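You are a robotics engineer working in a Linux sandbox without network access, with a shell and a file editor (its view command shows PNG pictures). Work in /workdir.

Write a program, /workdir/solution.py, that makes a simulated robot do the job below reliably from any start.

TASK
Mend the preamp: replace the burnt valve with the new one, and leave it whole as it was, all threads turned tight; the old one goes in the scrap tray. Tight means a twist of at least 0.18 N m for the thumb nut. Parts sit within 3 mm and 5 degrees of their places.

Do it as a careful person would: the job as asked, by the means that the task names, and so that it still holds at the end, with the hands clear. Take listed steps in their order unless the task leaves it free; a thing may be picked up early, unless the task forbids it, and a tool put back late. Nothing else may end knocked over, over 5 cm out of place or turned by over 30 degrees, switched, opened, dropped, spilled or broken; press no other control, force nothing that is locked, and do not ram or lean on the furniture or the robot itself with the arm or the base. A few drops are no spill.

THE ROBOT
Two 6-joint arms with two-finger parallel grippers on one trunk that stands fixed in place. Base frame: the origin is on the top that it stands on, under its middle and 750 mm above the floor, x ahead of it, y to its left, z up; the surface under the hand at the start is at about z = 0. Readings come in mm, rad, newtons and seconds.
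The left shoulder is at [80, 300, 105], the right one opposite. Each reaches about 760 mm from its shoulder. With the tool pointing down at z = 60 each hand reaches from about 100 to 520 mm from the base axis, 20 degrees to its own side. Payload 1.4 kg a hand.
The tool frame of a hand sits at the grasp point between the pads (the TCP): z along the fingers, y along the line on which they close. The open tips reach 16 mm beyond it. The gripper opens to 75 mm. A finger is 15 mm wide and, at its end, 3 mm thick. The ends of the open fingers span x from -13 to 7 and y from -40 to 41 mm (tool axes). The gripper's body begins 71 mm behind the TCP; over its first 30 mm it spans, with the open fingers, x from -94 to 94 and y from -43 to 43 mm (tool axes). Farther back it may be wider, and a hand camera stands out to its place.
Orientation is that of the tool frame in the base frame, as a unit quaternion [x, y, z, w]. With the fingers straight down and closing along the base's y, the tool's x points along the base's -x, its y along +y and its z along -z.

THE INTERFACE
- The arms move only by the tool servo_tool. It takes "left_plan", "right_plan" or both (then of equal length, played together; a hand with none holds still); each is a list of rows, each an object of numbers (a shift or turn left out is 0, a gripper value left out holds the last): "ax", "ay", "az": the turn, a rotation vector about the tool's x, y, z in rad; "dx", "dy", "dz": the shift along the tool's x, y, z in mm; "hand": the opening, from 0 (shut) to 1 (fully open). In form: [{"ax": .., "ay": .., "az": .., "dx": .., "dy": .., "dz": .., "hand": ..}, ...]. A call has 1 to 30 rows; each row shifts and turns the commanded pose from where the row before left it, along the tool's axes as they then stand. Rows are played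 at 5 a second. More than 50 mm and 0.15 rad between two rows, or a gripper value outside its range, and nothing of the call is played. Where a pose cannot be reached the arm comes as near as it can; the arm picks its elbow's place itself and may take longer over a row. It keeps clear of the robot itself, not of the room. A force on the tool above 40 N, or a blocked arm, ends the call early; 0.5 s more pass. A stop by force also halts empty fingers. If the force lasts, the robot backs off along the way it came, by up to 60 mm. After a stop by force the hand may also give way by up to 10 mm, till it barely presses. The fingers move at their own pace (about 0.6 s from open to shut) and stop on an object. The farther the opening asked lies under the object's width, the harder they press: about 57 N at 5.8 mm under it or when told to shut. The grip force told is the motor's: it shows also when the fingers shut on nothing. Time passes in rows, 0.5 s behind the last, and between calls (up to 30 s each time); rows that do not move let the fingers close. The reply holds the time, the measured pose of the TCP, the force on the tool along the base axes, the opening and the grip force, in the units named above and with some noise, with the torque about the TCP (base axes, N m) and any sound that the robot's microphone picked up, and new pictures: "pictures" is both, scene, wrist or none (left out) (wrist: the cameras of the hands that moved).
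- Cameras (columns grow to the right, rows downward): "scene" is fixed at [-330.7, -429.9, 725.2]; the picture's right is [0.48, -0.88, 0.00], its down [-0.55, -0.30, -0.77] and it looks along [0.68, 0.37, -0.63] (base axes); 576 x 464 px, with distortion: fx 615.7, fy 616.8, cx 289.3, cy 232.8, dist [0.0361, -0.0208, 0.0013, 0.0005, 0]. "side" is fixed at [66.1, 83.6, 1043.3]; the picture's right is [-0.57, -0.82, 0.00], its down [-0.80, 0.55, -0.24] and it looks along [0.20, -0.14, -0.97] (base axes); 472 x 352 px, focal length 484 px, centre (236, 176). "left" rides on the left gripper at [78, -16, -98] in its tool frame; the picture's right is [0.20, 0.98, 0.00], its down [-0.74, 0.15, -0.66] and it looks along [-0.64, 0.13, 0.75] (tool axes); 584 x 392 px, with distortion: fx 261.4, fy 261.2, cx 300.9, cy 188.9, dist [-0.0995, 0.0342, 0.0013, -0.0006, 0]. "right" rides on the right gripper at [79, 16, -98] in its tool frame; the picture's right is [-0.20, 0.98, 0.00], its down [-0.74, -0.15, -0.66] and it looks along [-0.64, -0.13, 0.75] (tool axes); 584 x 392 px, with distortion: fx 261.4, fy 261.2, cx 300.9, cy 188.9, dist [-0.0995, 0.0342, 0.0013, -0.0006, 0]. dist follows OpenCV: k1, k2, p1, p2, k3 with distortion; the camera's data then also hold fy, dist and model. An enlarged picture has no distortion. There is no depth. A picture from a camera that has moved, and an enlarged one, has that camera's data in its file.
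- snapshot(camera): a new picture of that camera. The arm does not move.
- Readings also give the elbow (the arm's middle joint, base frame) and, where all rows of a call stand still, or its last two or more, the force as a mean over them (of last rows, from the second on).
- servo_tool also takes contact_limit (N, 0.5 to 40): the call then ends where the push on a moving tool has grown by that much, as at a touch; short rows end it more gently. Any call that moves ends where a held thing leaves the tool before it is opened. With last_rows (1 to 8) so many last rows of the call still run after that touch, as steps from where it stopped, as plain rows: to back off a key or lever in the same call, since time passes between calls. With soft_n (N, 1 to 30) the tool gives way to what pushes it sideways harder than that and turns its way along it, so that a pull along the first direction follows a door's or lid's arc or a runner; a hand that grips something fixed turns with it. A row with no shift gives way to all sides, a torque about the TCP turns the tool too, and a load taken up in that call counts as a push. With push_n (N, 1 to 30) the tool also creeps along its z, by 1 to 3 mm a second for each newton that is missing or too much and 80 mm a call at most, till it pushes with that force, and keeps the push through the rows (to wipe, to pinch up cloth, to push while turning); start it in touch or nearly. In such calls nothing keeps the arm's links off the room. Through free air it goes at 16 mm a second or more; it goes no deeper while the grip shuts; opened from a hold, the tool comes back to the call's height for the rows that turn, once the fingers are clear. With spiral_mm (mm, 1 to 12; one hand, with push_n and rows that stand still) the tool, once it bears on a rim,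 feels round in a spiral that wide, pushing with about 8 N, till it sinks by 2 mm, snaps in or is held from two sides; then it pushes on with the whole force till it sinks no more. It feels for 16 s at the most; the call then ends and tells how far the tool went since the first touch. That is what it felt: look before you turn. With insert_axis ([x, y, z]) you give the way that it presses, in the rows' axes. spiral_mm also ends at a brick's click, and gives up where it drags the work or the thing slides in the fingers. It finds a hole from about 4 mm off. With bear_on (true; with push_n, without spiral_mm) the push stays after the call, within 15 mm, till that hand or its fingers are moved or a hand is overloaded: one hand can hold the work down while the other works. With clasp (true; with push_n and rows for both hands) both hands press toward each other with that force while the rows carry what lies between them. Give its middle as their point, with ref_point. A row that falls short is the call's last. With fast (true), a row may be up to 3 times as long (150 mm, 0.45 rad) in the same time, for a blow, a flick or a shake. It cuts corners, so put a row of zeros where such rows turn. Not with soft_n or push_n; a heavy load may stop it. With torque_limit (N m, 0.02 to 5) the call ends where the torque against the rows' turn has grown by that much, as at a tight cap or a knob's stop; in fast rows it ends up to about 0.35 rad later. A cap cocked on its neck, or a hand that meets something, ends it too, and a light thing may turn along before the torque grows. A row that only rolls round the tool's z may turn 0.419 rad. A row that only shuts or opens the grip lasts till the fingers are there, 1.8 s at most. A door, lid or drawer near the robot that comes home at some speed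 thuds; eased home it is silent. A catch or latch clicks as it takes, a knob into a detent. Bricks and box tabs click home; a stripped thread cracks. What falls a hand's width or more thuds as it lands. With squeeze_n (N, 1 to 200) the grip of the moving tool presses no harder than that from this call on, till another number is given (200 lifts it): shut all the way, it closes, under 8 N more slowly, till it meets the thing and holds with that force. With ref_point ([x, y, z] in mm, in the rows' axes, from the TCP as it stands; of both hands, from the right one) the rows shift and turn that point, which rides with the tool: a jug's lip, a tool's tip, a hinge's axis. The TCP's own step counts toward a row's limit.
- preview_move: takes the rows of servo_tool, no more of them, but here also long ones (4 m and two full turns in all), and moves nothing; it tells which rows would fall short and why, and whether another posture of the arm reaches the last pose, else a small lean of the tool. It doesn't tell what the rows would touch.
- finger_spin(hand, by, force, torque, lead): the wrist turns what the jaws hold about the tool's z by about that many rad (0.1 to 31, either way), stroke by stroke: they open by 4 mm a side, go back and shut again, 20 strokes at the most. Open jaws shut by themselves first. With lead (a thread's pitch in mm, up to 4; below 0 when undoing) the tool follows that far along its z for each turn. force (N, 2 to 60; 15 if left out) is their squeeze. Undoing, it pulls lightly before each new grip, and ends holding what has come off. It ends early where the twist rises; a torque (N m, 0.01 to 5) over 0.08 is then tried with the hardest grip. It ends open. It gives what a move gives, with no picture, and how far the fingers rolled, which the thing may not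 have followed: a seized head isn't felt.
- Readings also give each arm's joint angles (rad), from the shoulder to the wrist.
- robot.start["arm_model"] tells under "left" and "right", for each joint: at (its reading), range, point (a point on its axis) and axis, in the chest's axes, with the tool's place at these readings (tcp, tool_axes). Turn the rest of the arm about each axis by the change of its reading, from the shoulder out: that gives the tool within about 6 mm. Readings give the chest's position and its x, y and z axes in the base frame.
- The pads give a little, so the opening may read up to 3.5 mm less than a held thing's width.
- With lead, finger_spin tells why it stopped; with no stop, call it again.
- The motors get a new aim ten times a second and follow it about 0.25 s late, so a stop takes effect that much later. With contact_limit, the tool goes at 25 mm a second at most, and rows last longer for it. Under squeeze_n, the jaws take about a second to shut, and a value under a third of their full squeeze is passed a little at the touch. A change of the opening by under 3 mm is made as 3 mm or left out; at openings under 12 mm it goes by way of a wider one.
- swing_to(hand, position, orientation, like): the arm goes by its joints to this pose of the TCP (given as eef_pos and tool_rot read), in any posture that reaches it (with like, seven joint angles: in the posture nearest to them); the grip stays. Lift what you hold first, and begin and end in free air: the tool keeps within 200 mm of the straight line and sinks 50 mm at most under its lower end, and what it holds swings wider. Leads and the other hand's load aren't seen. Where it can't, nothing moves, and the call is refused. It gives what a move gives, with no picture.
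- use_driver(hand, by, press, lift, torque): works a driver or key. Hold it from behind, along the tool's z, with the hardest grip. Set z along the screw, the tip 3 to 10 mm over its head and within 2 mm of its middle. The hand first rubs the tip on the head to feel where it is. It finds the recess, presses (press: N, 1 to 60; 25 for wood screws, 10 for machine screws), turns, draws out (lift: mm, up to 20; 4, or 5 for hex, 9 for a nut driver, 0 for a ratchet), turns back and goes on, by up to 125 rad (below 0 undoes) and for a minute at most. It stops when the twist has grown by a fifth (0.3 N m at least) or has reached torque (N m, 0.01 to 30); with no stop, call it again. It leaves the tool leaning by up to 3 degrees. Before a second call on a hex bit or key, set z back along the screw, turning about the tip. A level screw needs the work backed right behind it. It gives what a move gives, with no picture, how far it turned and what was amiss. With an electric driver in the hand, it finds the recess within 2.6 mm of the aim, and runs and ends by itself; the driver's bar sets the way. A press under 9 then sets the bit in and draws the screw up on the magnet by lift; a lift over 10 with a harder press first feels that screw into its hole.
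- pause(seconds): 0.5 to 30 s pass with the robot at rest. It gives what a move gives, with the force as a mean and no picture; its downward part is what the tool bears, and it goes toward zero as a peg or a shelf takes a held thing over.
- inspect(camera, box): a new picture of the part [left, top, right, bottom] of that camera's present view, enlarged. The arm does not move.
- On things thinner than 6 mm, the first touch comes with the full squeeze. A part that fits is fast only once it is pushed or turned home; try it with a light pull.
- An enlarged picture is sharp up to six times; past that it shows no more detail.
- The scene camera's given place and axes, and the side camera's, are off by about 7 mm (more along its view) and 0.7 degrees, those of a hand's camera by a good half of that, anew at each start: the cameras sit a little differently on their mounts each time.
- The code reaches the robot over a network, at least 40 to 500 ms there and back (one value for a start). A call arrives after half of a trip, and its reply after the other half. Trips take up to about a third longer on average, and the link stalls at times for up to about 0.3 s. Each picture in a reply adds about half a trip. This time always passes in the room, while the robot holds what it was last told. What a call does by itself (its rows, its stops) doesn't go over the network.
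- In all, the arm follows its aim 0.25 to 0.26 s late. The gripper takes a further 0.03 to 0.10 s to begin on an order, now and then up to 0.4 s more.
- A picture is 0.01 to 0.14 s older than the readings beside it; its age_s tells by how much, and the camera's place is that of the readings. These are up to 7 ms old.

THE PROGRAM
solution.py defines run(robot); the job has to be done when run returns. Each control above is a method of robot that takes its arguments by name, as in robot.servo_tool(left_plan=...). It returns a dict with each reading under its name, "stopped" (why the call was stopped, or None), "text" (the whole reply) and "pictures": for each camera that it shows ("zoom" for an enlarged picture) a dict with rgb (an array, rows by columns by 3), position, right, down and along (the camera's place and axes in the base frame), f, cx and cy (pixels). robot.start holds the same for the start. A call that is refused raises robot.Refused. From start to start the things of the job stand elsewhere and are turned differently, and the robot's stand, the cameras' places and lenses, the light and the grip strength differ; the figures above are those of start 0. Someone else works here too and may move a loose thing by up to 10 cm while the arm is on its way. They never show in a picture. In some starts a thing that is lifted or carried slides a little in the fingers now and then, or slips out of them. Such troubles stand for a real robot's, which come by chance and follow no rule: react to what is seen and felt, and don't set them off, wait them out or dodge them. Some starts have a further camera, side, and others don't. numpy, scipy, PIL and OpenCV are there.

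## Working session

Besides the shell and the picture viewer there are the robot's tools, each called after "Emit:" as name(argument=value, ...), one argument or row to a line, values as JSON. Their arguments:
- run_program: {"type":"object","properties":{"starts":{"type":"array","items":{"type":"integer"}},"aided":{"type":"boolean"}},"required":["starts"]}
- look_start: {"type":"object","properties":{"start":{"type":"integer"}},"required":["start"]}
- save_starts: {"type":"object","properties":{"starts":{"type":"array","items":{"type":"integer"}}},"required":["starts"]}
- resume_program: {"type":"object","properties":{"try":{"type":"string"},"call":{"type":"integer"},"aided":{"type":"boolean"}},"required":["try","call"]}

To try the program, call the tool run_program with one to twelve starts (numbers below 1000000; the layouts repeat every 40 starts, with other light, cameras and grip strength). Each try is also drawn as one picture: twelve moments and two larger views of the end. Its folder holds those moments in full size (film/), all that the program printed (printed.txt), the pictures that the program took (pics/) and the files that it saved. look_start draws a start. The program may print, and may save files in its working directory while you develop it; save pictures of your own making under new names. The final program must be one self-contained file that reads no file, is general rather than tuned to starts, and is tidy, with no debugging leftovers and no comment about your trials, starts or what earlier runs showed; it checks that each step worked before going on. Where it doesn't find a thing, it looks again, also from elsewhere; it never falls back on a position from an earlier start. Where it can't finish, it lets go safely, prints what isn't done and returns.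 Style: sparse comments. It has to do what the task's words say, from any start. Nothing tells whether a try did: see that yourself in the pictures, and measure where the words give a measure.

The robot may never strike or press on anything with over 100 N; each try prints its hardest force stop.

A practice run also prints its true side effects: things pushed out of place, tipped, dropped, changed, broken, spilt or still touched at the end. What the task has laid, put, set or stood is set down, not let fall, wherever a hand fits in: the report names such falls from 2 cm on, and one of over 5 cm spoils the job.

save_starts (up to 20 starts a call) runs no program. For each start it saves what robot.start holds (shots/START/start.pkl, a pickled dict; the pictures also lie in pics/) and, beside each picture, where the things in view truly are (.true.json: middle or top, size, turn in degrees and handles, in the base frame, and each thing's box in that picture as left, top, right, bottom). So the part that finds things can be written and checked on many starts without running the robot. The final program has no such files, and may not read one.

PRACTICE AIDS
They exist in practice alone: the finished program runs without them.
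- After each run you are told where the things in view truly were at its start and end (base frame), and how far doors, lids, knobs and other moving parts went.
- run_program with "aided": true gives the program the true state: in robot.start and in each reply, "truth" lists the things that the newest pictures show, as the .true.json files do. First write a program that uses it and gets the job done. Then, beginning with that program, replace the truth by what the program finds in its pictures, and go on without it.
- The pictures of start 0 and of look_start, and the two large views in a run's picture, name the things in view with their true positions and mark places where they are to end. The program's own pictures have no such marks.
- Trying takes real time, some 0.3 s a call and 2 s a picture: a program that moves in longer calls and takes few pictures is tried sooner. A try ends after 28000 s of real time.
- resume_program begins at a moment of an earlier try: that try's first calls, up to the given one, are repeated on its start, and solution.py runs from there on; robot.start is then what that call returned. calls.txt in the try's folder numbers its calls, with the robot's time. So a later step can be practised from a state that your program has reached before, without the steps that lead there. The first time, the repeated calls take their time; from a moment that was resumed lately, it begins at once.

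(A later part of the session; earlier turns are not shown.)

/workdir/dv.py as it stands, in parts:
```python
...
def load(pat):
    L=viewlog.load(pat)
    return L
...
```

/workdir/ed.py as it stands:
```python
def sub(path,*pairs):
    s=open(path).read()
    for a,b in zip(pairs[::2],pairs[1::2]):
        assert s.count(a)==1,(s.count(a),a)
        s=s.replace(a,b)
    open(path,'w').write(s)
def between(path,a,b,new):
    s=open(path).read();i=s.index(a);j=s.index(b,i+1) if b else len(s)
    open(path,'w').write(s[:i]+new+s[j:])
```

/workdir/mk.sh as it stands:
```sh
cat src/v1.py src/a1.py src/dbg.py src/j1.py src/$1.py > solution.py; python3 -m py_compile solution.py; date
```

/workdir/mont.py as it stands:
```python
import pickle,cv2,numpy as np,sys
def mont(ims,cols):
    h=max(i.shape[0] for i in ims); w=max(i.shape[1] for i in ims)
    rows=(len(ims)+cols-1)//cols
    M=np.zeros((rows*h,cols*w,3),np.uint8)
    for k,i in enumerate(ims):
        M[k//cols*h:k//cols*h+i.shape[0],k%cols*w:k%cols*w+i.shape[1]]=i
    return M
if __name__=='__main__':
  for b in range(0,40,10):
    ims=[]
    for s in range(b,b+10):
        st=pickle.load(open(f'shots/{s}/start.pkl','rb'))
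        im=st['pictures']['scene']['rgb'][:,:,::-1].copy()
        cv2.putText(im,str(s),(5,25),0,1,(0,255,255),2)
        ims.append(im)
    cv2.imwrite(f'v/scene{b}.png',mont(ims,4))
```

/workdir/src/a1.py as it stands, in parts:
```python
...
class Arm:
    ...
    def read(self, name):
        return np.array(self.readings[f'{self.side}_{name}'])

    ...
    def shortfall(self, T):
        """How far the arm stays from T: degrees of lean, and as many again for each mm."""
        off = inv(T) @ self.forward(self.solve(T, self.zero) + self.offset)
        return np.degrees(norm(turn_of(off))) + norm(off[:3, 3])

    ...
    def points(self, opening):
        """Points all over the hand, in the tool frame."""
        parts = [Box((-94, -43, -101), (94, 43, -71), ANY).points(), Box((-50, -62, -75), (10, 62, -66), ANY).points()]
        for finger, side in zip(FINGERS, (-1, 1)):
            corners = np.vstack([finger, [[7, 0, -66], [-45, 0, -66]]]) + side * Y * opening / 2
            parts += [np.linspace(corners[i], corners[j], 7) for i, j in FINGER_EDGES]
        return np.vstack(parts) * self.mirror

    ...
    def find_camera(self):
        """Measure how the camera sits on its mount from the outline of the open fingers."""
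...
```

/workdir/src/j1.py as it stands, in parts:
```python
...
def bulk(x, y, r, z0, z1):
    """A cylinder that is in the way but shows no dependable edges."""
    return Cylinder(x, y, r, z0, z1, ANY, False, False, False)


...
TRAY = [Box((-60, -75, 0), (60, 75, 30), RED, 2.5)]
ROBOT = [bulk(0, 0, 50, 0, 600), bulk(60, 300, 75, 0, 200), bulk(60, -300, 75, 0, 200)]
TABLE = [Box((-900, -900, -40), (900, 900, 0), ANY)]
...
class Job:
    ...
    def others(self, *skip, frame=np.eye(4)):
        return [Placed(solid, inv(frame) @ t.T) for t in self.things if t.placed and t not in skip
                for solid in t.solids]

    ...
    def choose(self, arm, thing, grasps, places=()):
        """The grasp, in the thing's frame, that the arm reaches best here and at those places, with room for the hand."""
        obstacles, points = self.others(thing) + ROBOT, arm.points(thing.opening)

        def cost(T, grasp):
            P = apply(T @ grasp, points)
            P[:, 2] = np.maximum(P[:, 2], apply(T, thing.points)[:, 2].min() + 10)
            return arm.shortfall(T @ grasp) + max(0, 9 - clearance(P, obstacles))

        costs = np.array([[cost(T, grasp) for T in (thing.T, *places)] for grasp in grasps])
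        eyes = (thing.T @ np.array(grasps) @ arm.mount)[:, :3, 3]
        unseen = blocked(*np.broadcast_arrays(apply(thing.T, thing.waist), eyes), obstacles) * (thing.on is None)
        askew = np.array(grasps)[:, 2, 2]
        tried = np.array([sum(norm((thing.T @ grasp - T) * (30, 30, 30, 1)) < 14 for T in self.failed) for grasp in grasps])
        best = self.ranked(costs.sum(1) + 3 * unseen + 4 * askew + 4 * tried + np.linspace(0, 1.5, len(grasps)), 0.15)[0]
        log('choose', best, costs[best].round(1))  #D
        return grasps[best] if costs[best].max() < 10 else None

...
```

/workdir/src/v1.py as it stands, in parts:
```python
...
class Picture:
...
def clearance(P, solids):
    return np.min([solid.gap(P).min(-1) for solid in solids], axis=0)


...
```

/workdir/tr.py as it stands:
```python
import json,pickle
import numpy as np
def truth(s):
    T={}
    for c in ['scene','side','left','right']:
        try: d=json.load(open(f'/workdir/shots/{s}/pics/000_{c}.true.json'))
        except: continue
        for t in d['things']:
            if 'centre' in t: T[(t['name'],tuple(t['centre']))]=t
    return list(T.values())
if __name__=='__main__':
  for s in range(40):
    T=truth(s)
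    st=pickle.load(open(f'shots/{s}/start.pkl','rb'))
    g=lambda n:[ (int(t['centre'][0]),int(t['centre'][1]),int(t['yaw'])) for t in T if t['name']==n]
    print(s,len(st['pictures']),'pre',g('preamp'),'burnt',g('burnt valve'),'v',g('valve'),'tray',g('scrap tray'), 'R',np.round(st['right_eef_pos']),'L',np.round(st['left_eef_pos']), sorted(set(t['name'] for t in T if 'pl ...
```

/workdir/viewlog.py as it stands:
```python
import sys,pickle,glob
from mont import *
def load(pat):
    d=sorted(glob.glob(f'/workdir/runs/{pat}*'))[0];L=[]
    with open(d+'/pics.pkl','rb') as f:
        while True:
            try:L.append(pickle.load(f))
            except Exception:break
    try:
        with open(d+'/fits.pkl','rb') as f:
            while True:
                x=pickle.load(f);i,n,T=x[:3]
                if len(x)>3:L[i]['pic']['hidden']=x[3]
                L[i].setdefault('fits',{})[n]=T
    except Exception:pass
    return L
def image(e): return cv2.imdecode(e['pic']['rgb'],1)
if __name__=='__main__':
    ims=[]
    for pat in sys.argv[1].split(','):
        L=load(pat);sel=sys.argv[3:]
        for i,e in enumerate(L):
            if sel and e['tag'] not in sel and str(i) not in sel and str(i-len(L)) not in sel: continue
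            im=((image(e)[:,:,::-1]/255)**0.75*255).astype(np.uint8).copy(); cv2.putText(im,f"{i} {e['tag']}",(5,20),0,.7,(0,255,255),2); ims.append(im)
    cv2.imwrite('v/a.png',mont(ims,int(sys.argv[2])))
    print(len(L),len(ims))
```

```bash
cd /workdir && (SHOW=spot,TROUBLE python3 fake.py $(seq 0 19) > /tmp/f0.txt 2>&1 &  B=1 SHOW=spot,TROUBLE python3 fake.py $(seq 20 39) > /tmp/f1.txt 2>&1; wait) ; cat /tmp/f0.txt /tmp/f1.txt | grep -c mended;  cat /tmp/f0.txt /tmp/f1.txt | grep -E "TROUBLE|Stopped|EXC"; cat /tmp/f0.txt /tmp/f1.txt | grep spot | awk '{print $2, $NF}' | python3 -c "
import sys,numpy as np,collections
d=collections.defaultdict(list)
for l in sys.stdin: a,b=l.split();d[a].append(float(b))
for k,v in d.items(): print(k,np.percentile(v,[0,10,50]).round(1))"; cat /tmp/f0.txt /tmp/f1.txt | grep spot | sed -E 's/\].*//' | sed -E 's/ +/ /g' | sort | uniq -c | sort -rn | head -30
```

```text
40
TROUBLE Trouble('a nut is tight but not down on the cage')
TROUBLE Trouble('a nut is tight but not down on the cage')
TROUBLE Trouble('a nut is tight but not down on the cage')
TROUBLE Trouble('a nut is tight but not down on the cage')
TROUBLE Trouble('a nut is tight but not down on the cage')
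TROUBLE Trouble('a nut is tight but not down on the cage')
TROUBLE Trouble('a nut is tight but not down on the cage')
TROUBLE Trouble('a nut is tight but not down on the cage')
TROUBLE Trouble('a nut is tight but not down on the cage')
TROUBLE Trouble('a nut is tight but not down on the cage')
TROUBLE Trouble('a nut is tight but not down on the cage')
TROUBLE Trouble('a nut is tight but not down on the cage')
TROUBLE Trouble('a nut is tight but not down on the cage')
TROUBLE Trouble('a nut is tight but not down on the cage')
TROUBLE Trouble('a nut is tight but not down on the cage')
TROUBLE Trouble('a nut is tight but not down on the cage')
TROUBLE Trouble('a nut is tight but not down on the cage')
TROUBLE Trouble('a nut is tight but not down on the cage')
TROUBLE Trouble('a nut is tight but not down on the cage')
TROUBLE Trouble('a nut is tight but not down on the cage')
TROUBLE Trouble('a nut is tight but not down on the cage')
TROUBLE Trouble('a nut is tight but not down on the cage')
TROUBLE Trouble('a nut is tight but not down on the cage')
TROUBLE Trouble('a nut is tight but not down on the cage')
TROUBLE Trouble('a nut is tight but not down on the cage')
TROUBLE Trouble('a nut is tight but not down on the cage')
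TROUBLE Trouble('a nut is tight but not down on the cage')
TROUBLE Trouble('a nut is tight but not down on the cage')
TROUBLE Trouble('a nut is tight but not down on the cage')
TROUBLE Trouble('a nut is tight but not down on the cage')
TROUBLE Trouble('a nut is tight but not down on the cage')
TROUBLE Trouble('a nut is tight but not down on the cage')
TROUBLE Trouble('a nut is tight but not down on the cage')
TROUBLE Trouble('a nut is tight but not down on the cage')
TROUBLE Trouble('a nut is tight but not down on the cage')
TROUBLE Trouble('a nut is tight but not down on the cage')
TROUBLE Trouble('a nut is tight but not down on the cage')
TROUBLE Trouble('a nut is tight but not down on the cage')
TROUBLE Trouble('a nut is tight but not down on the cage')
TROUBLE Trouble('a nut is tight but not down on the cage')
TROUBLE Trouble('a nut is tight but not down on the cage')
TROUBLE Trouble('a nut is tight but not down on the cage')
TROUBLE Trouble('a nut is tight but not down on the cage')
TROUBLE Trouble('a nut is tight but not down on the cage')
TROUBLE Trouble('a nut is tight but not down on the cage')
TROUBLE Trouble('a nut is tight but not down on the cage')
TROUBLE Trouble('a nut is tight but not down on the cage')
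TROUBLE Trouble('a nut is tight but not down on the cage')
TROUBLE Trouble('a nut is tight but not down on the cage')
TROUBLE Trouble('a nut is tight but not down on the cage')
TROUBLE Trouble('a nut is tight but not down on the cage')
TROUBLE Trouble('a nut is tight but not down on the cage')
TROUBLE Trouble('a nut is tight but not down on the cage')
TROUBLE Trouble('a nut is tight but not down on the cage')
TROUBLE Trouble('a nut is tight but not down on the cage')
TROUBLE Trouble('a nut is tight but not down on the cage')
TROUBLE Trouble('a nut is tight but not down on the cage')
TROUBLE Trouble('a nut is tight but not down on the cage')
TROUBLE Trouble('a nut is tight but not down on the cage')
TROUBLE Trouble('a nut is tight but not down on the cage')
TROUBLE Trouble('a nut is tight but not down on the cage')
TROUBLE Trouble('a nut is tight but not down on the cage')
TROUBLE Trouble('a nut is tight but not down on the cage')
TROUBLE Trouble('a nut is tight but not down on the cage')
TROUBLE Trouble('a nut is tight but not down on the cage')
TROUBLE Trouble('a nut is tight but not down on the cage')
TROUBLE Trouble('a nut is tight but not down on the cage')
TROUBLE Trouble('a nut is tight but not down on the cage')
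TROUBLE Trouble('a nut is tight but not down on the cage')
TROUBLE Trouble('a nut is tight but not down on the cage')
TROUBLE Trouble('a nut is tight but not down on the cage')
TROUBLE Trouble('a nut is tight but not down on the cage')
TROUBLE Trouble('a nut is tight but not down on the cage')
TROUBLE Trouble('a nut is tight but not down on the cage')
TROUBLE Trouble('a nut is tight but not down on the cage')
TROUBLE Trouble('a nut is tight but not down on the cage')
TROUBLE Trouble('a nut is tight but not down on the cage')
TROUBLE Trouble('a nut is tight but not down on the cage')
TROUBLE Trouble('a nut is tight but not down on the cage')
TROUBLE Trouble('a nut is tight but not down on the cage')
TROUBLE Trouble('a nut is tight but not down on the cage')
TROUBLE Trouble('a nut is tight but not down on the cage')
TROUBLE Trouble('a nut is tight but not down on the cage')
TROUBLE Trouble('a nut is tight but not down on the cage')
TROUBLE Trouble('a nut is tight but not down on the cage')
TROUBLE Trouble('a nut is tight but not down on the cage')
TROUBLE Trouble('a nut is tight but not down on the cage')
TROUBLE Trouble('a nut is tight but not down on the cage')
TROUBLE Trouble('a nut is tight but not down on the cage')
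TROUBLE Trouble('a nut is tight but not down on the cage')
TROUBLE Trouble('a nut is tight but not down on the cage')
TROUBLE Trouble('a nut is tight but not down on the cage')
TROUBLE Trouble('a nut is tight but not down on the cage')
TROUBLE Trouble('a nut is tight but not down on the cage')
TROUBLE Trouble('a nut is tight but not down on the cage')
TROUBLE Trouble('a nut is tight but not down on the cage')
TROUBLE Trouble('a nut is tight but not down on the cage')
TROUBLE Trouble('a nut is tight but not down on the cage')
TROUBLE Trouble('a nut is tight but not down on the cage')
TROUBLE Trouble('a nut is tight but not down on the cage')
TROUBLE Trouble('a nut is tight but not down on the cage')
TROUBLE Trouble('a nut is tight but not down on the cage')
TROUBLE Trouble('a nut is tight but not down on the cage')
TROUBLE Trouble('a nut is tight but not down on the cage')
TROUBLE Trouble('a nut is tight but not down on the cage')
TROUBLE Trouble('a nut is tight but not down on the cage')
TROUBLE Trouble('a nut is tight but not down on the cage')
TROUBLE Trouble('a nut is tight but not down on the cage')
TROUBLE Trouble('a nut is tight but not down on the cage')
TROUBLE Trouble('a nut is tight but not down on the cage')
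TROUBLE Trouble('a nut is tight but not down on the cage')
TROUBLE Trouble('a nut is tight but not down on the cage')
TROUBLE Trouble('a nut is tight but not down on the cage')
TROUBLE Trouble('a nut is tight but not down on the cage')
TROUBLE Trouble('a nut is tight but not down on the cage')
TROUBLE Trouble('a nut is tight but not down on the cage')
TROUBLE Trouble('a nut is tight but not down on the cage')
TROUBLE Trouble('a nut is tight but not down on the cage')
TROUBLE Trouble('a nut is tight but not down on the cage')
TROUBLE Trouble('a nut is tight but not down on the cage')
TROUBLE Trouble('a nut is tight but not down on the cage')
TROUBLE Trouble('a nut is tight but not down on the cage')
TROUBLE Trouble('a nut is tight but not down on the cage')
TROUBLE Trouble('a nut is tight but not down on the cage')
TROUBLE Trouble('a nut is tight but not down on the cage')
TROUBLE Trouble('a nut is tight but not down on the cage')
TROUBLE Trouble('a nut is tight but not down on the cage')
TROUBLE Trouble('a nut is tight but not down on the cage')
TROUBLE Trouble('a nut is tight but not down on the cage')
TROUBLE Trouble('a nut is tight but not down on the cage')
TROUBLE Trouble('a nut is tight but not down on the cage')
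TROUBLE Trouble('a nut is tight but not down on the cage')
TROUBLE Trouble('a nut is tight but not down on the cage')
TROUBLE Trouble('a nut is tight but not down on the cage')
TROUBLE Trouble('a nut is tight but not down on the cage')
TROUBLE Trouble('a nut is tight but not down on the cage')
TROUBLE Trouble('a nut is tight but not down on the cage')
TROUBLE Trouble('a nut is tight but not down on the cage')
TROUBLE Trouble('a nut is tight but not down on the cage')
TROUBLE Trouble('a nut is tight but not down on the cage')
TROUBLE Trouble('a nut is tight but not down on the cage')
TROUBLE Trouble('a nut is tight but not down on the cage')
TROUBLE Trouble('a nut is tight but not down on the cage')
TROUBLE Trouble('a nut is tight but not down on the cage')
TROUBLE Trouble('a nut is tight but not down on the cage')
TROUBLE Trouble('a nut is tight but not down on the cage')
TROUBLE Trouble('a nut is tight but not down on the cage')
TROUBLE Trouble('a nut is tight but not down on the cage')
TROUBLE Trouble('a nut is tight but not down on the cage')
TROUBLE Trouble('a nut is tight but not down on the cage')
TROUBLE Trouble('a nut is tight but not down on the cage')
TROUBLE Trouble('a nut is tight but not down on the cage')
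TROUBLE Trouble('a nut is tight but not down on the cage')
TROUBLE Trouble('a nut is tight but not down on the cage')
TROUBLE Trouble('a nut is tight but not down on the cage')
TROUBLE Trouble('a nut is tight but not down on the cage')
TROUBLE Trouble('a nut is tight but not down on the cage')
TROUBLE Trouble('a nut is tight but not down on the cage')
TROUBLE Trouble('a nut is tight but not down on the cage')
TROUBLE Trouble('a nut is tight but not down on the cage')
TROUBLE Trouble('a nut is tight but not down on the cage')
TROUBLE Trouble('a nut is tight but not down on the cage')
TROUBLE Trouble('a nut is tight but not down on the cage')
TROUBLE Trouble('a nut is tight but not down on the cage')
TROUBLE Trouble('a nut is tight but not down on the cage')
TROUBLE Trouble('a nut is tight but not down on the cage')
TROUBLE Trouble('a nut is tight but not down on the cage')
TROUBLE Trouble('a nut is tight but not down on the cage')
TROUBLE Trouble('a nut is tight but not down on the cage')
TROUBLE Trouble('a nut is tight but not down on the cage')
TROUBLE Trouble('a nut is tight but not down on the cage')
TROUBLE Trouble('a nut is tight but not down on the cage')
TROUBLE Trouble('a nut is tight but not down on the cage')
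TROUBLE Trouble('a nut is tight but not down on the cage')
TROUBLE Trouble('a nut is tight but not down on the cage')
TROUBLE Trouble('a nut is tight but not down on the cage')
TROUBLE Trouble('a nut is tight but not down on the cage')
TROUBLE Trouble('a nut is tight but not down on the cage')
TROUBLE Trouble('a nut is tight but not down on the cage')
TROUBLE Trouble('a nut is tight but not down on the cage')
TROUBLE Trouble('a nut is tight but not down on the cage')
TROUBLE Trouble('a nut is tight but not down on the cage')
TROUBLE Trouble('a nut is tight but not down on the cage')
TROUBLE Trouble('a nut is tight but not down on the cage')
TROUBLE Trouble('a nut is tight but not down on the cage')
TROUBLE Trouble('a nut is tight but not down on the cage')
TROUBLE Trouble('a nut is tight but not down on the cage')
TROUBLE Trouble('a nut is tight but not down on the cage')
TROUBLE Trouble('a nut is tight but not down on the cage')
TROUBLE Trouble('a nut is tight but not down on the cage')
TROUBLE Trouble('a nut is tight but not down on the cage')
TROUBLE Trouble('a nut is tight but not down on the cage')
TROUBLE Trouble('a nut is tight but not down on the cage')
TROUBLE Trouble('a nut is tight but not down on the cage')
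TROUBLE Trouble('a nut is tight but not down on the cage')
TROUBLE Trouble('a nut is tight but not down on the cage')
TROUBLE Trouble('a nut is tight but not down on the cage')
TROUBLE Trouble('a nut is tight but not down on the cage')
TROUBLE Trouble('a nut is tight but not down on the cage')
TROUBLE Trouble('a nut is tight but not down on the cage')
TROUBLE Trouble('a nut is tight but not down on the cage')
TROUBLE Trouble('a nut is tight but not down on the cage')
TROUBLE Trouble('a nut is tight but not down on the cage')
TROUBLE Trouble('a nut is tight but not down on the cage')
TROUBLE Trouble('a nut is tight but not down on the cage')
TROUBLE Trouble('a nut is tight but not down on the cage')
TROUBLE Trouble('a nut is tight but not down on the cage')
TROUBLE Trouble('a nut is tight but not down on the cage')
TROUBLE Trouble('a nut is tight but not down on the cage')
TROUBLE Trouble('a nut is tight but not down on the cage')
TROUBLE Trouble('a nut is tight but not down on the cage')
TROUBLE Trouble('a nut is tight but not down on the cage')
TROUBLE Trouble('a nut is tight but not down on the cage')
TROUBLE Trouble('a nut is tight but not down on the cage')
TROUBLE Trouble('a nut is tight but not down on the cage')
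TROUBLE Trouble('a nut is tight but not down on the cage')
TROUBLE Trouble('a nut is tight but not down on the cage')
TROUBLE Trouble('a nut is tight but not down on the cage')
TROUBLE Trouble('a nut is tight but not down on the cage')
TROUBLE Trouble('a nut is tight but not down on the cage')
TROUBLE Trouble('a nut is tight but not down on the cage')
TROUBLE Trouble('a nut is tight but not down on the cage')
TROUBLE Trouble('a nut is tight but not down on the cage')
TROUBLE Trouble('a nut is tight but not down on the cage')
TROUBLE Trouble('a nut is tight but not down on the cage')
TROUBLE Trouble('a nut is tight but not down on the cage')
TROUBLE Trouble('a nut is tight but not down on the cage')
TROUBLE Trouble('a nut is tight but not down on the cage')
TROUBLE Trouble('a nut is tight but not down on the cage')
TROUBLE Trouble('a nut is tight but not down on the cage')
TROUBLE Trouble('a nut is tight but not down on the cage')
TROUBLE Trouble('a nut is tight but not down on the cage')
TROUBLE Trouble('a nut is tight but not down on the cage')
TROUBLE Trouble('a nut is tight but not down on the cage')
TROUBLE Trouble('a nut is tight but not down on the cage')
TROUBLE Trouble('a nut is tight but not down on the cage')
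TROUBLE Trouble('a nut is tight but not down on the cage')
TROUBLE Trouble('a nut is tight but not down on the cage')
TROUBLE Trouble('a nut is tight but not down on the cage')
TROUBLE Trouble('a nut is tight but not down on the cage')
TROUBLE Trouble('a nut is tight but not down on the cage')
TROUBLE Trouble('a nut is tight but not down on the cage')
TROUBLE Trouble('a nut is tight but not down on the cage')
TROUBLE Trouble('a nut is tight but not down on the cage')
TROUBLE Trouble('a nut is tight but not down on the cage')
TROUBLE Trouble('a nut is tight but not down on the cage')
TROUBLE Trouble('a nut is tight but not down on the cage')
TROUBLE Trouble('a nut is tight but not down on the cage')
TROUBLE Trouble('a nut is tight but not down on the cage')
TROUBLE Trouble('a nut is tight but not down on the cage')
TROUBLE Trouble('a nut is tight but not down on the cage')
TROUBLE Trouble('a nut is tight but not down on the cage')
TROUBLE Trouble('a nut is tight but not down on the cage')
TROUBLE Trouble('a nut is tight but not down on the cage')
TROUBLE Trouble('a nut is tight but not down on the cage')
TROUBLE Trouble('a nut is tight but not down on the cage')
TROUBLE Trouble('a nut is tight but not down on the cage')
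TROUBLE Trouble('a nut is tight but not down on the cage')
TROUBLE Trouble('a nut is tight but not down on the cage')
TROUBLE Trouble('a nut is tight but not down on the cage')
TROUBLE Trouble('a nut is tight but not down on the cage')
TROUBLE Trouble('a nut is tight but not down on the cage')
TROUBLE Trouble('a nut is tight but not down on the cage')
TROUBLE Trouble('a nut is tight but not down on the cage')
TROUBLE Trouble('a nut is tight but not down on the cage')
TROUBLE Trouble('a nut is tight but not down on the cage')
TROUBLE Trouble('a nut is tight but not down on the cage')
TROUBLE Trouble('a nut is tight but not down on the cage')
TROUBLE Trouble('a nut is tight but not down on the cage')
TROUBLE Trouble('a nut is tight but not down on the cage')
TROUBLE Trouble('a nut is tight but not down on the cage')
TROUBLE Trouble('a nut is tight but not down on the cage')
TROUBLE Trouble('a nut is tight but not down on the cage')
TROUBLE Trouble('a nut is tight but not down on the cage')
TROUBLE Trouble('a nut is tight but not down on the cage')
TROUBLE Trouble('a nut is tight but not down on the cage')
TROUBLE Trouble('a nut is tight but not down on the cage')
TROUBLE Trouble('a nut is tight but not down on the cage')
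TROUBLE Trouble('a nut is tight but not down on the cage')
TROUBLE Trouble('a nut is tight but not down on the cage')
TROUBLE Trouble('a nut is tight but not down on the cage')
TROUBLE Trouble('a nut is tight but not down on the cage')
TROUBLE Trouble('a nut is tight but not down on the cage')
TROUBLE Trouble('a nut is tight but not down on the cage')
TROUBLE Trouble('a nut is tight but not down on the cage')
TROUBLE Trouble('a nut is tight but not down on the cage')
TROUBLE Trouble('a nut is tight but not down on the cage')
TROUBLE Trouble('a nut is tight but not down on the cage')
TROUBLE Trouble('a nut is tight but not down on the cage')
TROUBLE Trouble('a nut is tight but not down on the cage')
TROUBLE Trouble('a nut is tight but not down on the cage')
TROUBLE Trouble('a nut is tight but not down on the cage')
TROUBLE Trouble('a nut is tight but not down on the cage')
TROUBLE Trouble('a nut is tight but not down on the cage')
TROUBLE Trouble('a nut is tight but not down on the cage')
TROUBLE Trouble('a nut is tight but not down on the cage')
TROUBLE Trouble('a nut is tight but not down on the cage')
TROUBLE Trouble('a nut is tight but not down on the cage')
TROUBLE Trouble('a nut is tight but not down on the cage')
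TROUBLE Trouble('a nut is tight but not down on the cage')
TROUBLE Trouble('a nut is tight but not down on the cage')
TROUBLE Trouble('a nut is tight but not down on the cage')
TROUBLE Trouble('a nut is tight but not down on the cage')
TROUBLE Trouble('a nut is tight but not down on the cage')
TROUBLE Trouble('a nut is tight but not down on the cage')
TROUBLE Trouble('a nut is tight but not down on the cage')
TROUBLE Trouble('a nut is tight but not down on the cage')
TROUBLE Trouble('a nut is tight but not down on the cage')
TROUBLE Trouble('a nut is tight but not down on the cage')
TROUBLE Trouble('a nut is tight but not down on the cage')
TROUBLE Trouble('a nut is tight but not down on the cage')
TROUBLE Trouble('a nut is tight but not down on the cage')
TROUBLE Trouble('a nut is tight but not down on the cage')
TROUBLE Trouble('a nut is tight but not down on the cage')
TROUBLE Trouble('a nut is tight but not down on the cage')
TROUBLE Trouble('a nut is tight but not down on the cage')
TROUBLE Trouble('a nut is tight but not down on the cage')
TROUBLE Trouble('a nut is tight but not down on the cage')
TROUBLE Trouble('a nut is tight but not down on the cage')
TROUBLE Trouble('a nut is tight but not down on the cage')
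TROUBLE Trouble('a nut is tight but not down on the cage')
TROUBLE Trouble('a nut is tight but not down on the cage')
TROUBLE Trouble('a nut is tight but not down on the cage')
TROUBLE Trouble('a nut is tight but not down on the cage')
TROUBLE Trouble('a nut is tight but not down on the cage')
TROUBLE Trouble('a nut is tight but not down on the cage')
TROUBLE Trouble('a nut is tight but not down on the cage')
TROUBLE Trouble('a nut is tight but not down on the cage')
TROUBLE Trouble('a nut is tight but not down on the cage')
TROUBLE Trouble('a nut is tight but not down on the cage')
TROUBLE Trouble('a nut is tight but not down on the cage')
TROUBLE Trouble('a nut is tight but not down on the cage')
TROUBLE Trouble('a nut is tight but not down on the cage')
TROUBLE Trouble('a nut is tight but not down on the cage')
TROUBLE Trouble('a nut is tight but not down on the cage')
TROUBLE Trouble('a nut is tight but not down on the cage')
TROUBLE Trouble('a nut is tight but not down on the cage')
TROUBLE Trouble('a nut is tight but not down on the cage')
TROUBLE Trouble('a nut is tight but not down on the cage')
TROUBLE Trouble('a nut is tight but not down on the cage')
TROUBLE Trouble('a nut is tight but not down on the cage')
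TROUBLE Trouble('a nut is tight but not down on the cage')
TROUBLE Trouble('a nut is tight but not down on the cage')
TROUBLE Trouble('a nut is tight but not down on the cage')
TROUBLE Trouble('a nut is tight but not down on the cage')
TROUBLE Trouble('a nut is tight but not down on the cage')
TROUBLE Trouble('a nut is tight but not down on the cage')
TROUBLE Trouble('a nut is tight but not down on the cage')
TROUBLE Trouble('a nut is tight but not down on the cage')
TROUBLE Trouble('a nut is tight but not down on the cage')
TROUBLE Trouble('a nut is tight but not down on the cage')
TROUBLE Trouble('a nut is tight but not down on the cage')
TROUBLE Trouble('a nut is tight but not down on the cage')
TROUBLE Trouble('a nut is tight but not down on the cage')
TROUBLE Trouble('a nut is tight but not down on the cage')
TROUBLE Trouble('a nut is tight but not down on the cage')
TROUBLE Trouble('a nut is tight but not down on the cage')
TROUBLE Trouble('a nut is tight but not down on the cage')
TROUBLE Trouble('a nut is tight but not down on the cage')
TROUBLE Trouble('a nut is tight but not down on the cage')
TROUBLE Trouble('a nut is tight but not down on the cage')
TROUBLE Trouble('a nut is tight but not down on the cage')
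TROUBLE Trouble('a nut is tight but not down on the cage')
TROUBLE Trouble('a nut is tight but not down on the cage')
TROUBLE Trouble('a nut is tight but not down on the cage')
TROUBLE Trouble('a nut is tight but not down on the cage')
TROUBLE Trouble('a nut is tight but not down on the cage')
TROUBLE Trouble('a nut is tight but not down on the cage')
TROUBLE Trouble('a nut is tight but not down on the cage')
TROUBLE Trouble('a nut is tight but not down on the cage')
TROUBLE Trouble('a nut is tight but not down on the cage')
TROUBLE Trouble('a nut is tight but not down on the cage')
TROUBLE Trouble('a nut is tight but not down on the cage')
TROUBLE Trouble('a nut is tight but not down on the cage')
TROUBLE Trouble('a nut is tight but not down on the cage')
TROUBLE Trouble('a nut is tight but not down on the cage')
TROUBLE Trouble('a nut is tight but not down on the cage')
TROUBLE Trouble('a nut is tight but not down on the cage')
TROUBLE Trouble('a nut is tight but not down on the cage')
TROUBLE Trouble('a nut is tight but not down on the cage')
TROUBLE Trouble('a nut is tight but not down on the cage')
TROUBLE Trouble('a nut is tight but not down on the cage')
TROUBLE Trouble('a nut is tight but not down on the cage')
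TROUBLE Trouble('a nut is tight but not down on the cage')
TROUBLE Trouble('a nut is tight but not down on the cage')
TROUBLE Trouble('a nut is tight but not down on the cage')
TROUBLE Trouble('a nut is tight but not down on the cage')
TROUBLE Trouble('a nut is tight but not down on the cage')
TROUBLE Trouble('a nut is tight but not down on the cage')
TROUBLE Trouble('a nut is tight but not down on the cage')
TROUBLE Trouble('a nut is tight but not down on the cage')
TROUBLE Trouble('a nut is tight but not down on the cage')
TROUBLE Trouble('a nut is tight but not down on the cage')
TROUBLE Trouble('a nut is tight but not down on the cage')
TROUBLE Trouble('a nut is tight but not down on the cage')
TROUBLE Trouble('a nut is tight but not down on the cage')
TROUBLE Trouble('a nut is tight but not down on the cage')
TROUBLE Trouble('a nut is tight but not down on the cage')
TROUBLE Trouble('a nut is tight but not down on the cage')
TROUBLE Trouble('a nut is tight but not down on the cage')
TROUBLE Trouble('a nut is tight but not down on the cage')
TROUBLE Trouble('a nut is tight but not down on the cage')
TROUBLE Trouble('a nut is tight but not down on the cage')
TROUBLE Trouble('a nut is tight but not down on the cage')
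TROUBLE Trouble('a nut is tight but not down on the cage')
TROUBLE Trouble('a nut is tight but not down on the cage')
TROUBLE Trouble('a nut is tight but not down on the cage')
TROUBLE Trouble('a nut is tight but not down on the cage')
TROUBLE Trouble('a nut is tight but not down on the cage')
TROUBLE Trouble('a nut is tight but not down on the cage')
TROUBLE Trouble('a nut is tight but not down on the cage')
TROUBLE Trouble('a nut is tight but not down on the cage')
TROUBLE Trouble('a nut is tight but not down on the cage')
TROUBLE Trouble('a nut is tight but not down on the cage')
TROUBLE Trouble('a nut is tight but not down on the cage')
TROUBLE Trouble('a nut is tight but not down on the cage')
TROUBLE Trouble('a nut is tight but not down on the cage')
TROUBLE Trouble('a nut is tight but not down on the cage')
TROUBLE Trouble('a nut is tight but not down on the cage')
TROUBLE Trouble('a nut is tight but not down on the cage')
TROUBLE Trouble('a nut is tight but not down on the cage')
TROUBLE Trouble('a nut is tight but not down on the cage')
TROUBLE Trouble('a nut is tight but not down on the cage')
TROUBLE Trouble('a nut is tight but not down on the cage')
TROUBLE Trouble('a nut is tight but not down on the cage')
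TROUBLE Trouble('a nut is tight but not down on the cage')
TROUBLE Trouble('a nut is tight but not down on the cage')
TROUBLE Trouble('a nut is tight but not down on the cage')
TROUBLE Trouble('a nut is tight but not down on the cage')
TROUBLE Trouble('a nut is tight but not down on the cage')
TROUBLE Trouble('a nut is tight but not down on the cage')
TROUBLE Trouble('a nut is tight but not down on the cage')
TROUBLE Trouble('a nut is tight but not down on the cage')
TROUBLE Trouble('a nut is tight but not down on the cage')
TROUBLE Trouble('a nut is tight but not down on the cage')
TROUBLE Trouble('a nut is tight but not down on the cage')
TROUBLE Trouble('a nut is tight but not down on the cage')
TROUBLE Trouble('a nut is tight but not down on the cage')
TROUBLE Trouble('a nut is tight but not down on the cage')
TROUBLE Trouble('a nut is tight but not down on the cage')
TROUBLE Trouble('a nut is tight but not down on the cage')
TROUBLE Trouble('a nut is tight but not down on the cage')
TROUBLE Trouble('a nut is tight but not down on the cage')
TROUBLE Trouble('a nut is tight but not down on the cage')
TROUBLE Trouble('a nut is tight but not down on the cage')
TROUBLE Trouble('a nut is tight but not down on the cage')
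TROUBLE Trouble('a nut is tight but not down on the cage')
TROUBLE Trouble('a nut is tight but not down on the cage')
TROUBLE Trouble('a nut is tight but not down on the cage')
TROUBLE Trouble('a nut is tight but not down on the cage')
TROUBLE Trouble('a nut is tight but not down on the cage')
TROUBLE Trouble('a nut is tight but not down on the cage')
TROUBLE Trouble('a nut is tight but not down on the cage')
TROUBLE Trouble('a nut is tight but not down on the cage')
TROUBLE Trouble('a nut is tight but not down on the cage')
TROUBLE Trouble('a nut is tight but not down on the cage')
TROUBLE Trouble('a nut is tight but not down on the cage')
TROUBLE Trouble('a nut is tight but not down on the cage')
TROUBLE Trouble('a nut is tight but not down on the cage')
TROUBLE Trouble('a nut is tight but not down on the cage')
TROUBLE Trouble('a nut is tight but not down on the cage')
TROUBLE Trouble('a nut is tight but not down on the cage')
TROUBLE Trouble('a nut is tight but not down on the cage')
TROUBLE Trouble('a nut is tight but not down on the cage')
TROUBLE Trouble('a nut is tight but not down on the cage')
TROUBLE Trouble('a nut is tight but not down on the cage')
TROUBLE Trouble('a nut is tight but not down on the cage')
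TROUBLE Trouble('a nut is tight but not down on the cage')
TROUBLE Trouble('a nut is tight but not down on the cage')
TROUBLE Trouble('a nut is tight but not down on the cage')
TROUBLE Trouble('a nut is tight but not down on the cage')
TROUBLE Trouble('a nut is tight but not down on the cage')
TROUBLE Trouble('a nut is tight but not down on the cage')
TROUBLE Trouble('a nut is tight but not down on the cage')
TROUBLE Trouble('a nut is tight but not down on the cage')
TROUBLE Trouble('a nut is tight but not down on the cage')
TROUBLE Trouble('a nut is tight but not down on the cage')
TROUBLE Trouble('a nut is tight but not down on the cage')
TROUBLE Trouble('a nut is tight but not down on the cage')
TROUBLE Trouble('a nut is tight but not down on the cage')
thumb [13.  20.  32.3]
cage [30.2 32.3 32.9]
     16 spot thumb nut [ 135. -105.
     12 spot thumb nut [150. -45.
     11 spot cage [180. 45.
      7 spot thumb nut [135. -45.
      7 spot thumb nut [ 120. -105.
      7 spot thumb nut [ 105. -105.
      6 spot cage [165. 75.
      5 spot thumb nut [120. -90.
      4 spot cage [180. 75.
      3 spot thumb nut [150. 15.
      3 spot thumb nut [135. 30.
      3 spot thumb nut [ 90. -120.
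      3 spot cage [180. 90.
      2 spot thumb nut [150. 30.
      2 spot thumb nut [135. -60.
      2 spot thumb nut [135. -30.
      2 spot thumb nut [120. -60.
      2 spot thumb nut [ 90. -135.
      2 spot thumb nut [ 135. -150.
      2 spot thumb nut [ 105. -120.
      2 spot cage [195. 90.
      2 spot cage [165. 45.
      2 spot cage [150. 75.
      2 spot cage [150. 60.
      1 spot thumb nut [195. 15.
      1 spot thumb nut [150. 45.
      1 spot thumb nut [ 150. -150.
      1 spot cage [210. 90.
      1 spot cage [195. 75.
      1 spot cage [195. 105.
```

```bash
cd /workdir && cat > edit13.py <<'E'
from ed import *
J='src/j1.py';A='src/a1.py'
sub(J,"bulk(60, 300, 75, 0, 200), bulk(60, -300, 75, 0, 200)","bulk(60, 300, 68, 0, 200), bulk(60, -300, 68, 0, 200)")
sub(J,"obstacles, points = self.others(thing) + ROBOT, arm.points(thing.opening)","obstacles, points = self.others(thing), arm.points(thing.opening)")
sub(J,"return arm.shortfall(T @ grasp) + max(0, 9 - clearance(P, obstacles))","return arm.shortfall(T @ grasp) + max(0, 9 - clearance(P, obstacles), 8 - clearance(P, ROBOT) / 2)")
E
python3 edit13.py; sh mk.sh e7; (timeout 500 python3 t_rec.py nut 0 60 | tail -1) & (timeout 500 python3 t_rec.py new 0 30 | tail -1; python3 t_rec.py old 0 20 | tail -1); wait; python3 fake.py 3 28 | tail -12
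```

```text
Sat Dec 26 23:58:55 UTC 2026
[(('STUCK', 0), 3), (('ok', 1), 9), (('ok', 2), 17), (('ok', 3), 1)]
[(('STUCK', 0), 5), (('ok', 1), 13), (('ok', 2), 2)]
[(('STUCK', 0), 10), (('ok', 0), 14), (('ok', 1), 8), (('ok', 2), 20), (('ok', 3), 7), (('ok', 4), 1)]
-- 28 [ 233. -172.] -92.0
spot thumb nut [ 105. -120.] 76.03114568233958 gap 24.5794129185137
spot thumb nut [150.  15.] 74.09303667924392 gap 35.54395875073397
choose 0 [0. 0. 0.]
spot cage [195.  75.] 130.23304269371135 gap 32.342120005902636
choose 0 [0. 0.]
choose 2 [0. 0. 0.]
choose 0 [0. 0. 0.]
choose 0 [0.]
choose 0 [0.]
The preamp is mended.
cpu 25 s, robot 561 s
```

```bash
cd /workdir && grep -l Traceback runs/02*/log.txt; cat > fin.sh <<'E'
cat src/v1.py src/a1.py src/j1.py | grep -v '#D$' > solution.py; python3 -m py_compile solution.py; wc solution.py; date
E
sh fin.sh; python3 -m pyflakes solution.py 2>&1 | head; awk 'length>118{print FILENAME":"NR": "length}' solution.py | wc -l; awk 'length>120{print NR": "$0}' solution.py; python3 - <<'E'
import ast,re,collections
s=open('/workdir/solution.py').read();t=ast.parse(s)
names=collections.Counter(re.findall(r'\w+',s))
for n in ast.walk(t):
    c=[]
    if isinstance(n,(ast.FunctionDef,ast.ClassDef)): c=[n.name]
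    if isinstance(n,ast.Name) and isinstance(n.ctx,ast.Store): c=[n.id]
    if isinstance(n,ast.Attribute) and isinstance(n.ctx,ast.Store): c=[n.attr]
    for k in c:
        if names[k]==1: print('unused',k,n.lineno)
loads={n.attr for n in ast.walk(t) if isinstance(n,ast.Attribute) and isinstance(n.ctx,ast.Load)}
print({n.attr for n in ast.walk(t) if isinstance(n,ast.Attribute) and isinstance(n.ctx,ast.Store)}-loads)
for f in ast.walk(t):
    if isinstance(f,ast.FunctionDef):
        ld={n.id for n in ast.walk(f) if isinstance(n,ast.Name) and isinstance(n.ctx,ast.Load)}
        st={n.id for n in ast.walk(f) if isinstance(n,ast.Name) and isinstance(n.ctx,ast.Store)}|{a.arg for a in f.args.args}
        if st-ld-{'_','self'}: print(f.name,st-ld-{'_','self'})
E
grep -n "toward\|height=0\|\.level(\|find_camera\|creases\|lambda" solution.py | cut -c1-140
```

```text
runs/020_start112/log.txt
runs/020_start116/log.txt
runs/020_start117/log.txt
runs/020_start118/log.txt
runs/020_start119/log.txt
runs/020_start120/log.txt
runs/020_start121/log.txt
runs/022_start116/log.txt
 1695 10284 81919 solution.py
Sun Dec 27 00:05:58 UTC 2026
python3.13: No module named pyflakes
14
630:                       np.vstack([finger[[0, 1, 2, 6]], [7, y, -13], [7, y, -70], [-45, y, -70], [6, finger[0, 1], -72]])]
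666:                     out.append(np.r_[(p - before[known][0])[:2] / 2.5, wrap(yaw - before[known][1], np.pi / 2) / rad(0.6)])
917:         outline = shape(thing.solids + [Placed(solid, t.at) for t in self.things if t.on is thing for solid in t.solids])
1017:                 if self.measure(arm, self.close_up(arm, apply(valve.T, 20 * Z)), valve, (0.5, 0.5, 2), (1, 1, 0.1)) > 0.6:
1086:         """The grasp, in the thing's frame, that the arm reaches best here and at those places, with room for the hand."""
1098:         tried = np.array([sum(norm((thing.T @ grasp - T) * (30, 30, 30, 1)) < 14 for T in self.failed) for grasp in grasps])
1099:         best = self.ranked(costs.sum(1) + 3 * unseen + 4 * askew + 4 * tried + np.linspace(0, 1.5, len(grasps)), 0.15)[0]
1144:             costs = [norm(np.subtract(p, thing.berth)) + 0.3 * abs(a) - 8 * min(gap, 32) for (*p, a), gap in zip(grid, gaps)]
1427:             ring = [pose((r * np.cos(a), r * np.sin(a), -2), Z * rad(0.6) * r * np.sin(3 * a)) for a in np.arange(18) * 0.35]
1428:             arm.move(*[self.preamp.T @ pose(CAGE_AT) @ T @ inv(cage.at) for T in ring], self.over_preamp(-2), free=False)
1546:         grasps = [hand_pose((0, 0, 45), rad(yaw), rad(lean)) for lean in (30, 35, 25, 40) for yaw in (35, 45, 25, 15, 60)]
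unused run 1676
{'stated'}
travel {'gap'}
128:    def __init__(self, low, high, colour, r=0.0, creases=False, brim=False, foot=True):
130:        self.colour, self.r, self.creases, self.brim, self.foot = colour, r, creases, brim, foot
146:                elif both and self.creases:
322:    place = lambda x: base @ pose(x[:3], x[3:]) @ back
342:    return Fit(place(x), good.mean(), int(good.sum()), lambda pixels: place(x + per_pixel @ pixels))
358:    peaks = sorted(peaks, key=lambda ij: -score[tuple(ij)])[:best]
369:    refine = lambda T: fit(pic, outline, T0, mm, deg, pivot, start=T)
370:    best = max(map(refine, [T0] + shifted(pic, outline, T0, reach, 2 + reach // 20)), key=lambda f: f.count)
373:            best = max(best, refine(best.nearby(pixels)), key=lambda f: f.count)
380:    square = lambda n, pitch: np.stack(np.meshgrid(*[(np.arange(n) - (n - 1) / 2) * pitch] * 2, 0), -1).reshape(-1, 3)
392:    return [T for _, T in sorted(found, key=lambda f: -f[0])]
433:def hand_pose(p, yaw, lean=0.0, toward=None):
434:    """Fingers down at p, the camera looking along yaw; the fingers lean toward that bearing."""
435:    toward = yaw if toward is None else toward
436:    return pose(p, lean * np.array([np.sin(toward), -np.cos(toward), 0])) @ pose(turn=Z * yaw) @ pose(turn=Y * np.pi)
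465:    q = property(lambda self: self.read('joint angles')[self.used])
466:    width = property(lambda self: float(self.read('width')))
467:    tool = T = property(lambda self: self.forward(self.q + self.offset))
468:    camera = property(lambda self: self.tool @ self.mount)
636:    def find_camera(self):
645:            for T in shifted(pic, lambda eye: rows, pose(Z * depth) @ stated, 20, 2):
647:        best = max((fit(pic, lambda eye: rows, stated, 12, 0.8, pose(MOUNTS[self.side][:3, 3]),
648:                        (10, 8, 6, 4, 3, 2, 2), T) for T in starts), key=lambda f: f.count)
673:    def level(self, seen, height=0.0):
705:CAGE = [Box((-74.9, -27.8, 0), (74.9, 27.8, 78), DARK, creases=True)]
737:    T = property(lambda self: self.at if self.on is None else self.on.T @ self.at)
738:    placed = property(lambda self: self.at is not None and (not isinstance(self.on, Thing) or self.on.placed))
739:    heights = property(lambda self: apply(self.T, self.points)[:, 2])
769:    stands = property(lambda self: self.T[2, 2] > 0.9)
784:            yaws = arm.bearing(waist) + rad(sorted(range(-135, 136, 15), key=lambda a: abs(a + 45)))
867:        thing.put(None, arm.level(found.T))
882:        differ = lambda T, U: norm((T - U)[:3, 3]) > 15 or abs(wrap(yaw_of(T) - yaw_of(U))) > 0.2
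886:        best = max(fits, key=lambda f: f.count * f.share)
925:        return lambda T: abs(clearance(apply(T, thing.points), solids)) < 8
941:        found, T = max(fits, key=lambda f: f[0].count * f[0].share)
947:        ray, borne = lambda T: unit(apply(T, thing.waist) - arm.camera[:3, 3]), self.borne(thing)
951:        for T in distinct(poses, 5, lambda T, U: norm(ray(T) - ray(U)) > 0.1):
954:        found, T = max(fits, key=lambda f: f[0].share)
967:                    key=lambda f: f.count * f.share)
1077:        gap, way = max(ways, key=lambda w: w[0])
1306:        at = lambda z, yaw: pose(STUDS[k] + Z * z, Z * (yaw - yaw_of(self.preamp.T)))
1307:        hand = lambda z, yaw: self.preamp.T @ at(z, yaw) @ inv(nut.at)
1375:            self.fetch(arm, nut, lambda: self.nut_grasp(nut))
1512:            self.fetch(arm, old, lambda: self.choose(arm, old, old.holds(arm, [0])))
1524:        hand = lambda at, z: holder.T @ up(at, z) @ inv(new.at)
1621:            arm.find_camera()
```

```bash
cd /workdir && for r in 020_start112 022_start116; do grep -A30 Traceback runs/$r/log.txt | grep -E "^[A-Za-z<].*(Error|Trouble|Stuck|Refused)" | cut -c1-200 | head -3; done; grep -n "hand_pose(" src/*1.py | grep -E "rad\([^)]*\), *rad\([^)]*\), " | cut -c1-160; grep -n "squeeze_n" src/a1.py; grep -h "find_camera\|camera share" runs/029*/log.txt | head -2
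```

```text
<run_path>.Stuck: the thumb nut is not where it was
<run_path>.Trouble: the left hand is held up by something
195:        return self.play([], opening, squeeze_n=squeeze)
```

```bash
cd /workdir && sh mk.sh e7 && cat > t_cam.py <<'E'
from dv import *
out=[]
for n in range(40):
    s=pickle.load(open(f'shots/{n}/start.pkl','rb'))
    class R: start=s
    for side in ('right','left'):
        a=Arm(R,side,dict(s));a.picture=lambda:Picture(s['pictures'][side])
        out.append(a.find_camera())
print(np.sort(out).round(2))
E
python3 t_cam.py
```

```text
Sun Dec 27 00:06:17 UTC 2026
[0.91 0.91 0.91 0.91 0.92 0.92 0.92 0.92 0.92 0.92 0.93 0.93 0.93 0.93 0.94 0.94 0.94 0.94 0.94 0.94 0.94 0.94 0.94 0.94 0.94 0.94 0.94 0.94 0.94 0.95 0.95 0.95 0.95
 0.96 0.96 0.96 0.96 0.96 0.96 0.96 0.96 0.96 0.96 0.96 0.96 0.96 0.96 0.96 0.96 0.96 0.97 0.97 0.97 0.97 0.97 0.97 0.97 0.98 0.98 0.98 0.98 0.98 0.98 0.98 0.98 0.98
 0.98 0.98 0.99 0.99 0.99 0.99 0.99 0.99 0.99 0.99 0.99 0.99 1.   1.  ]
```

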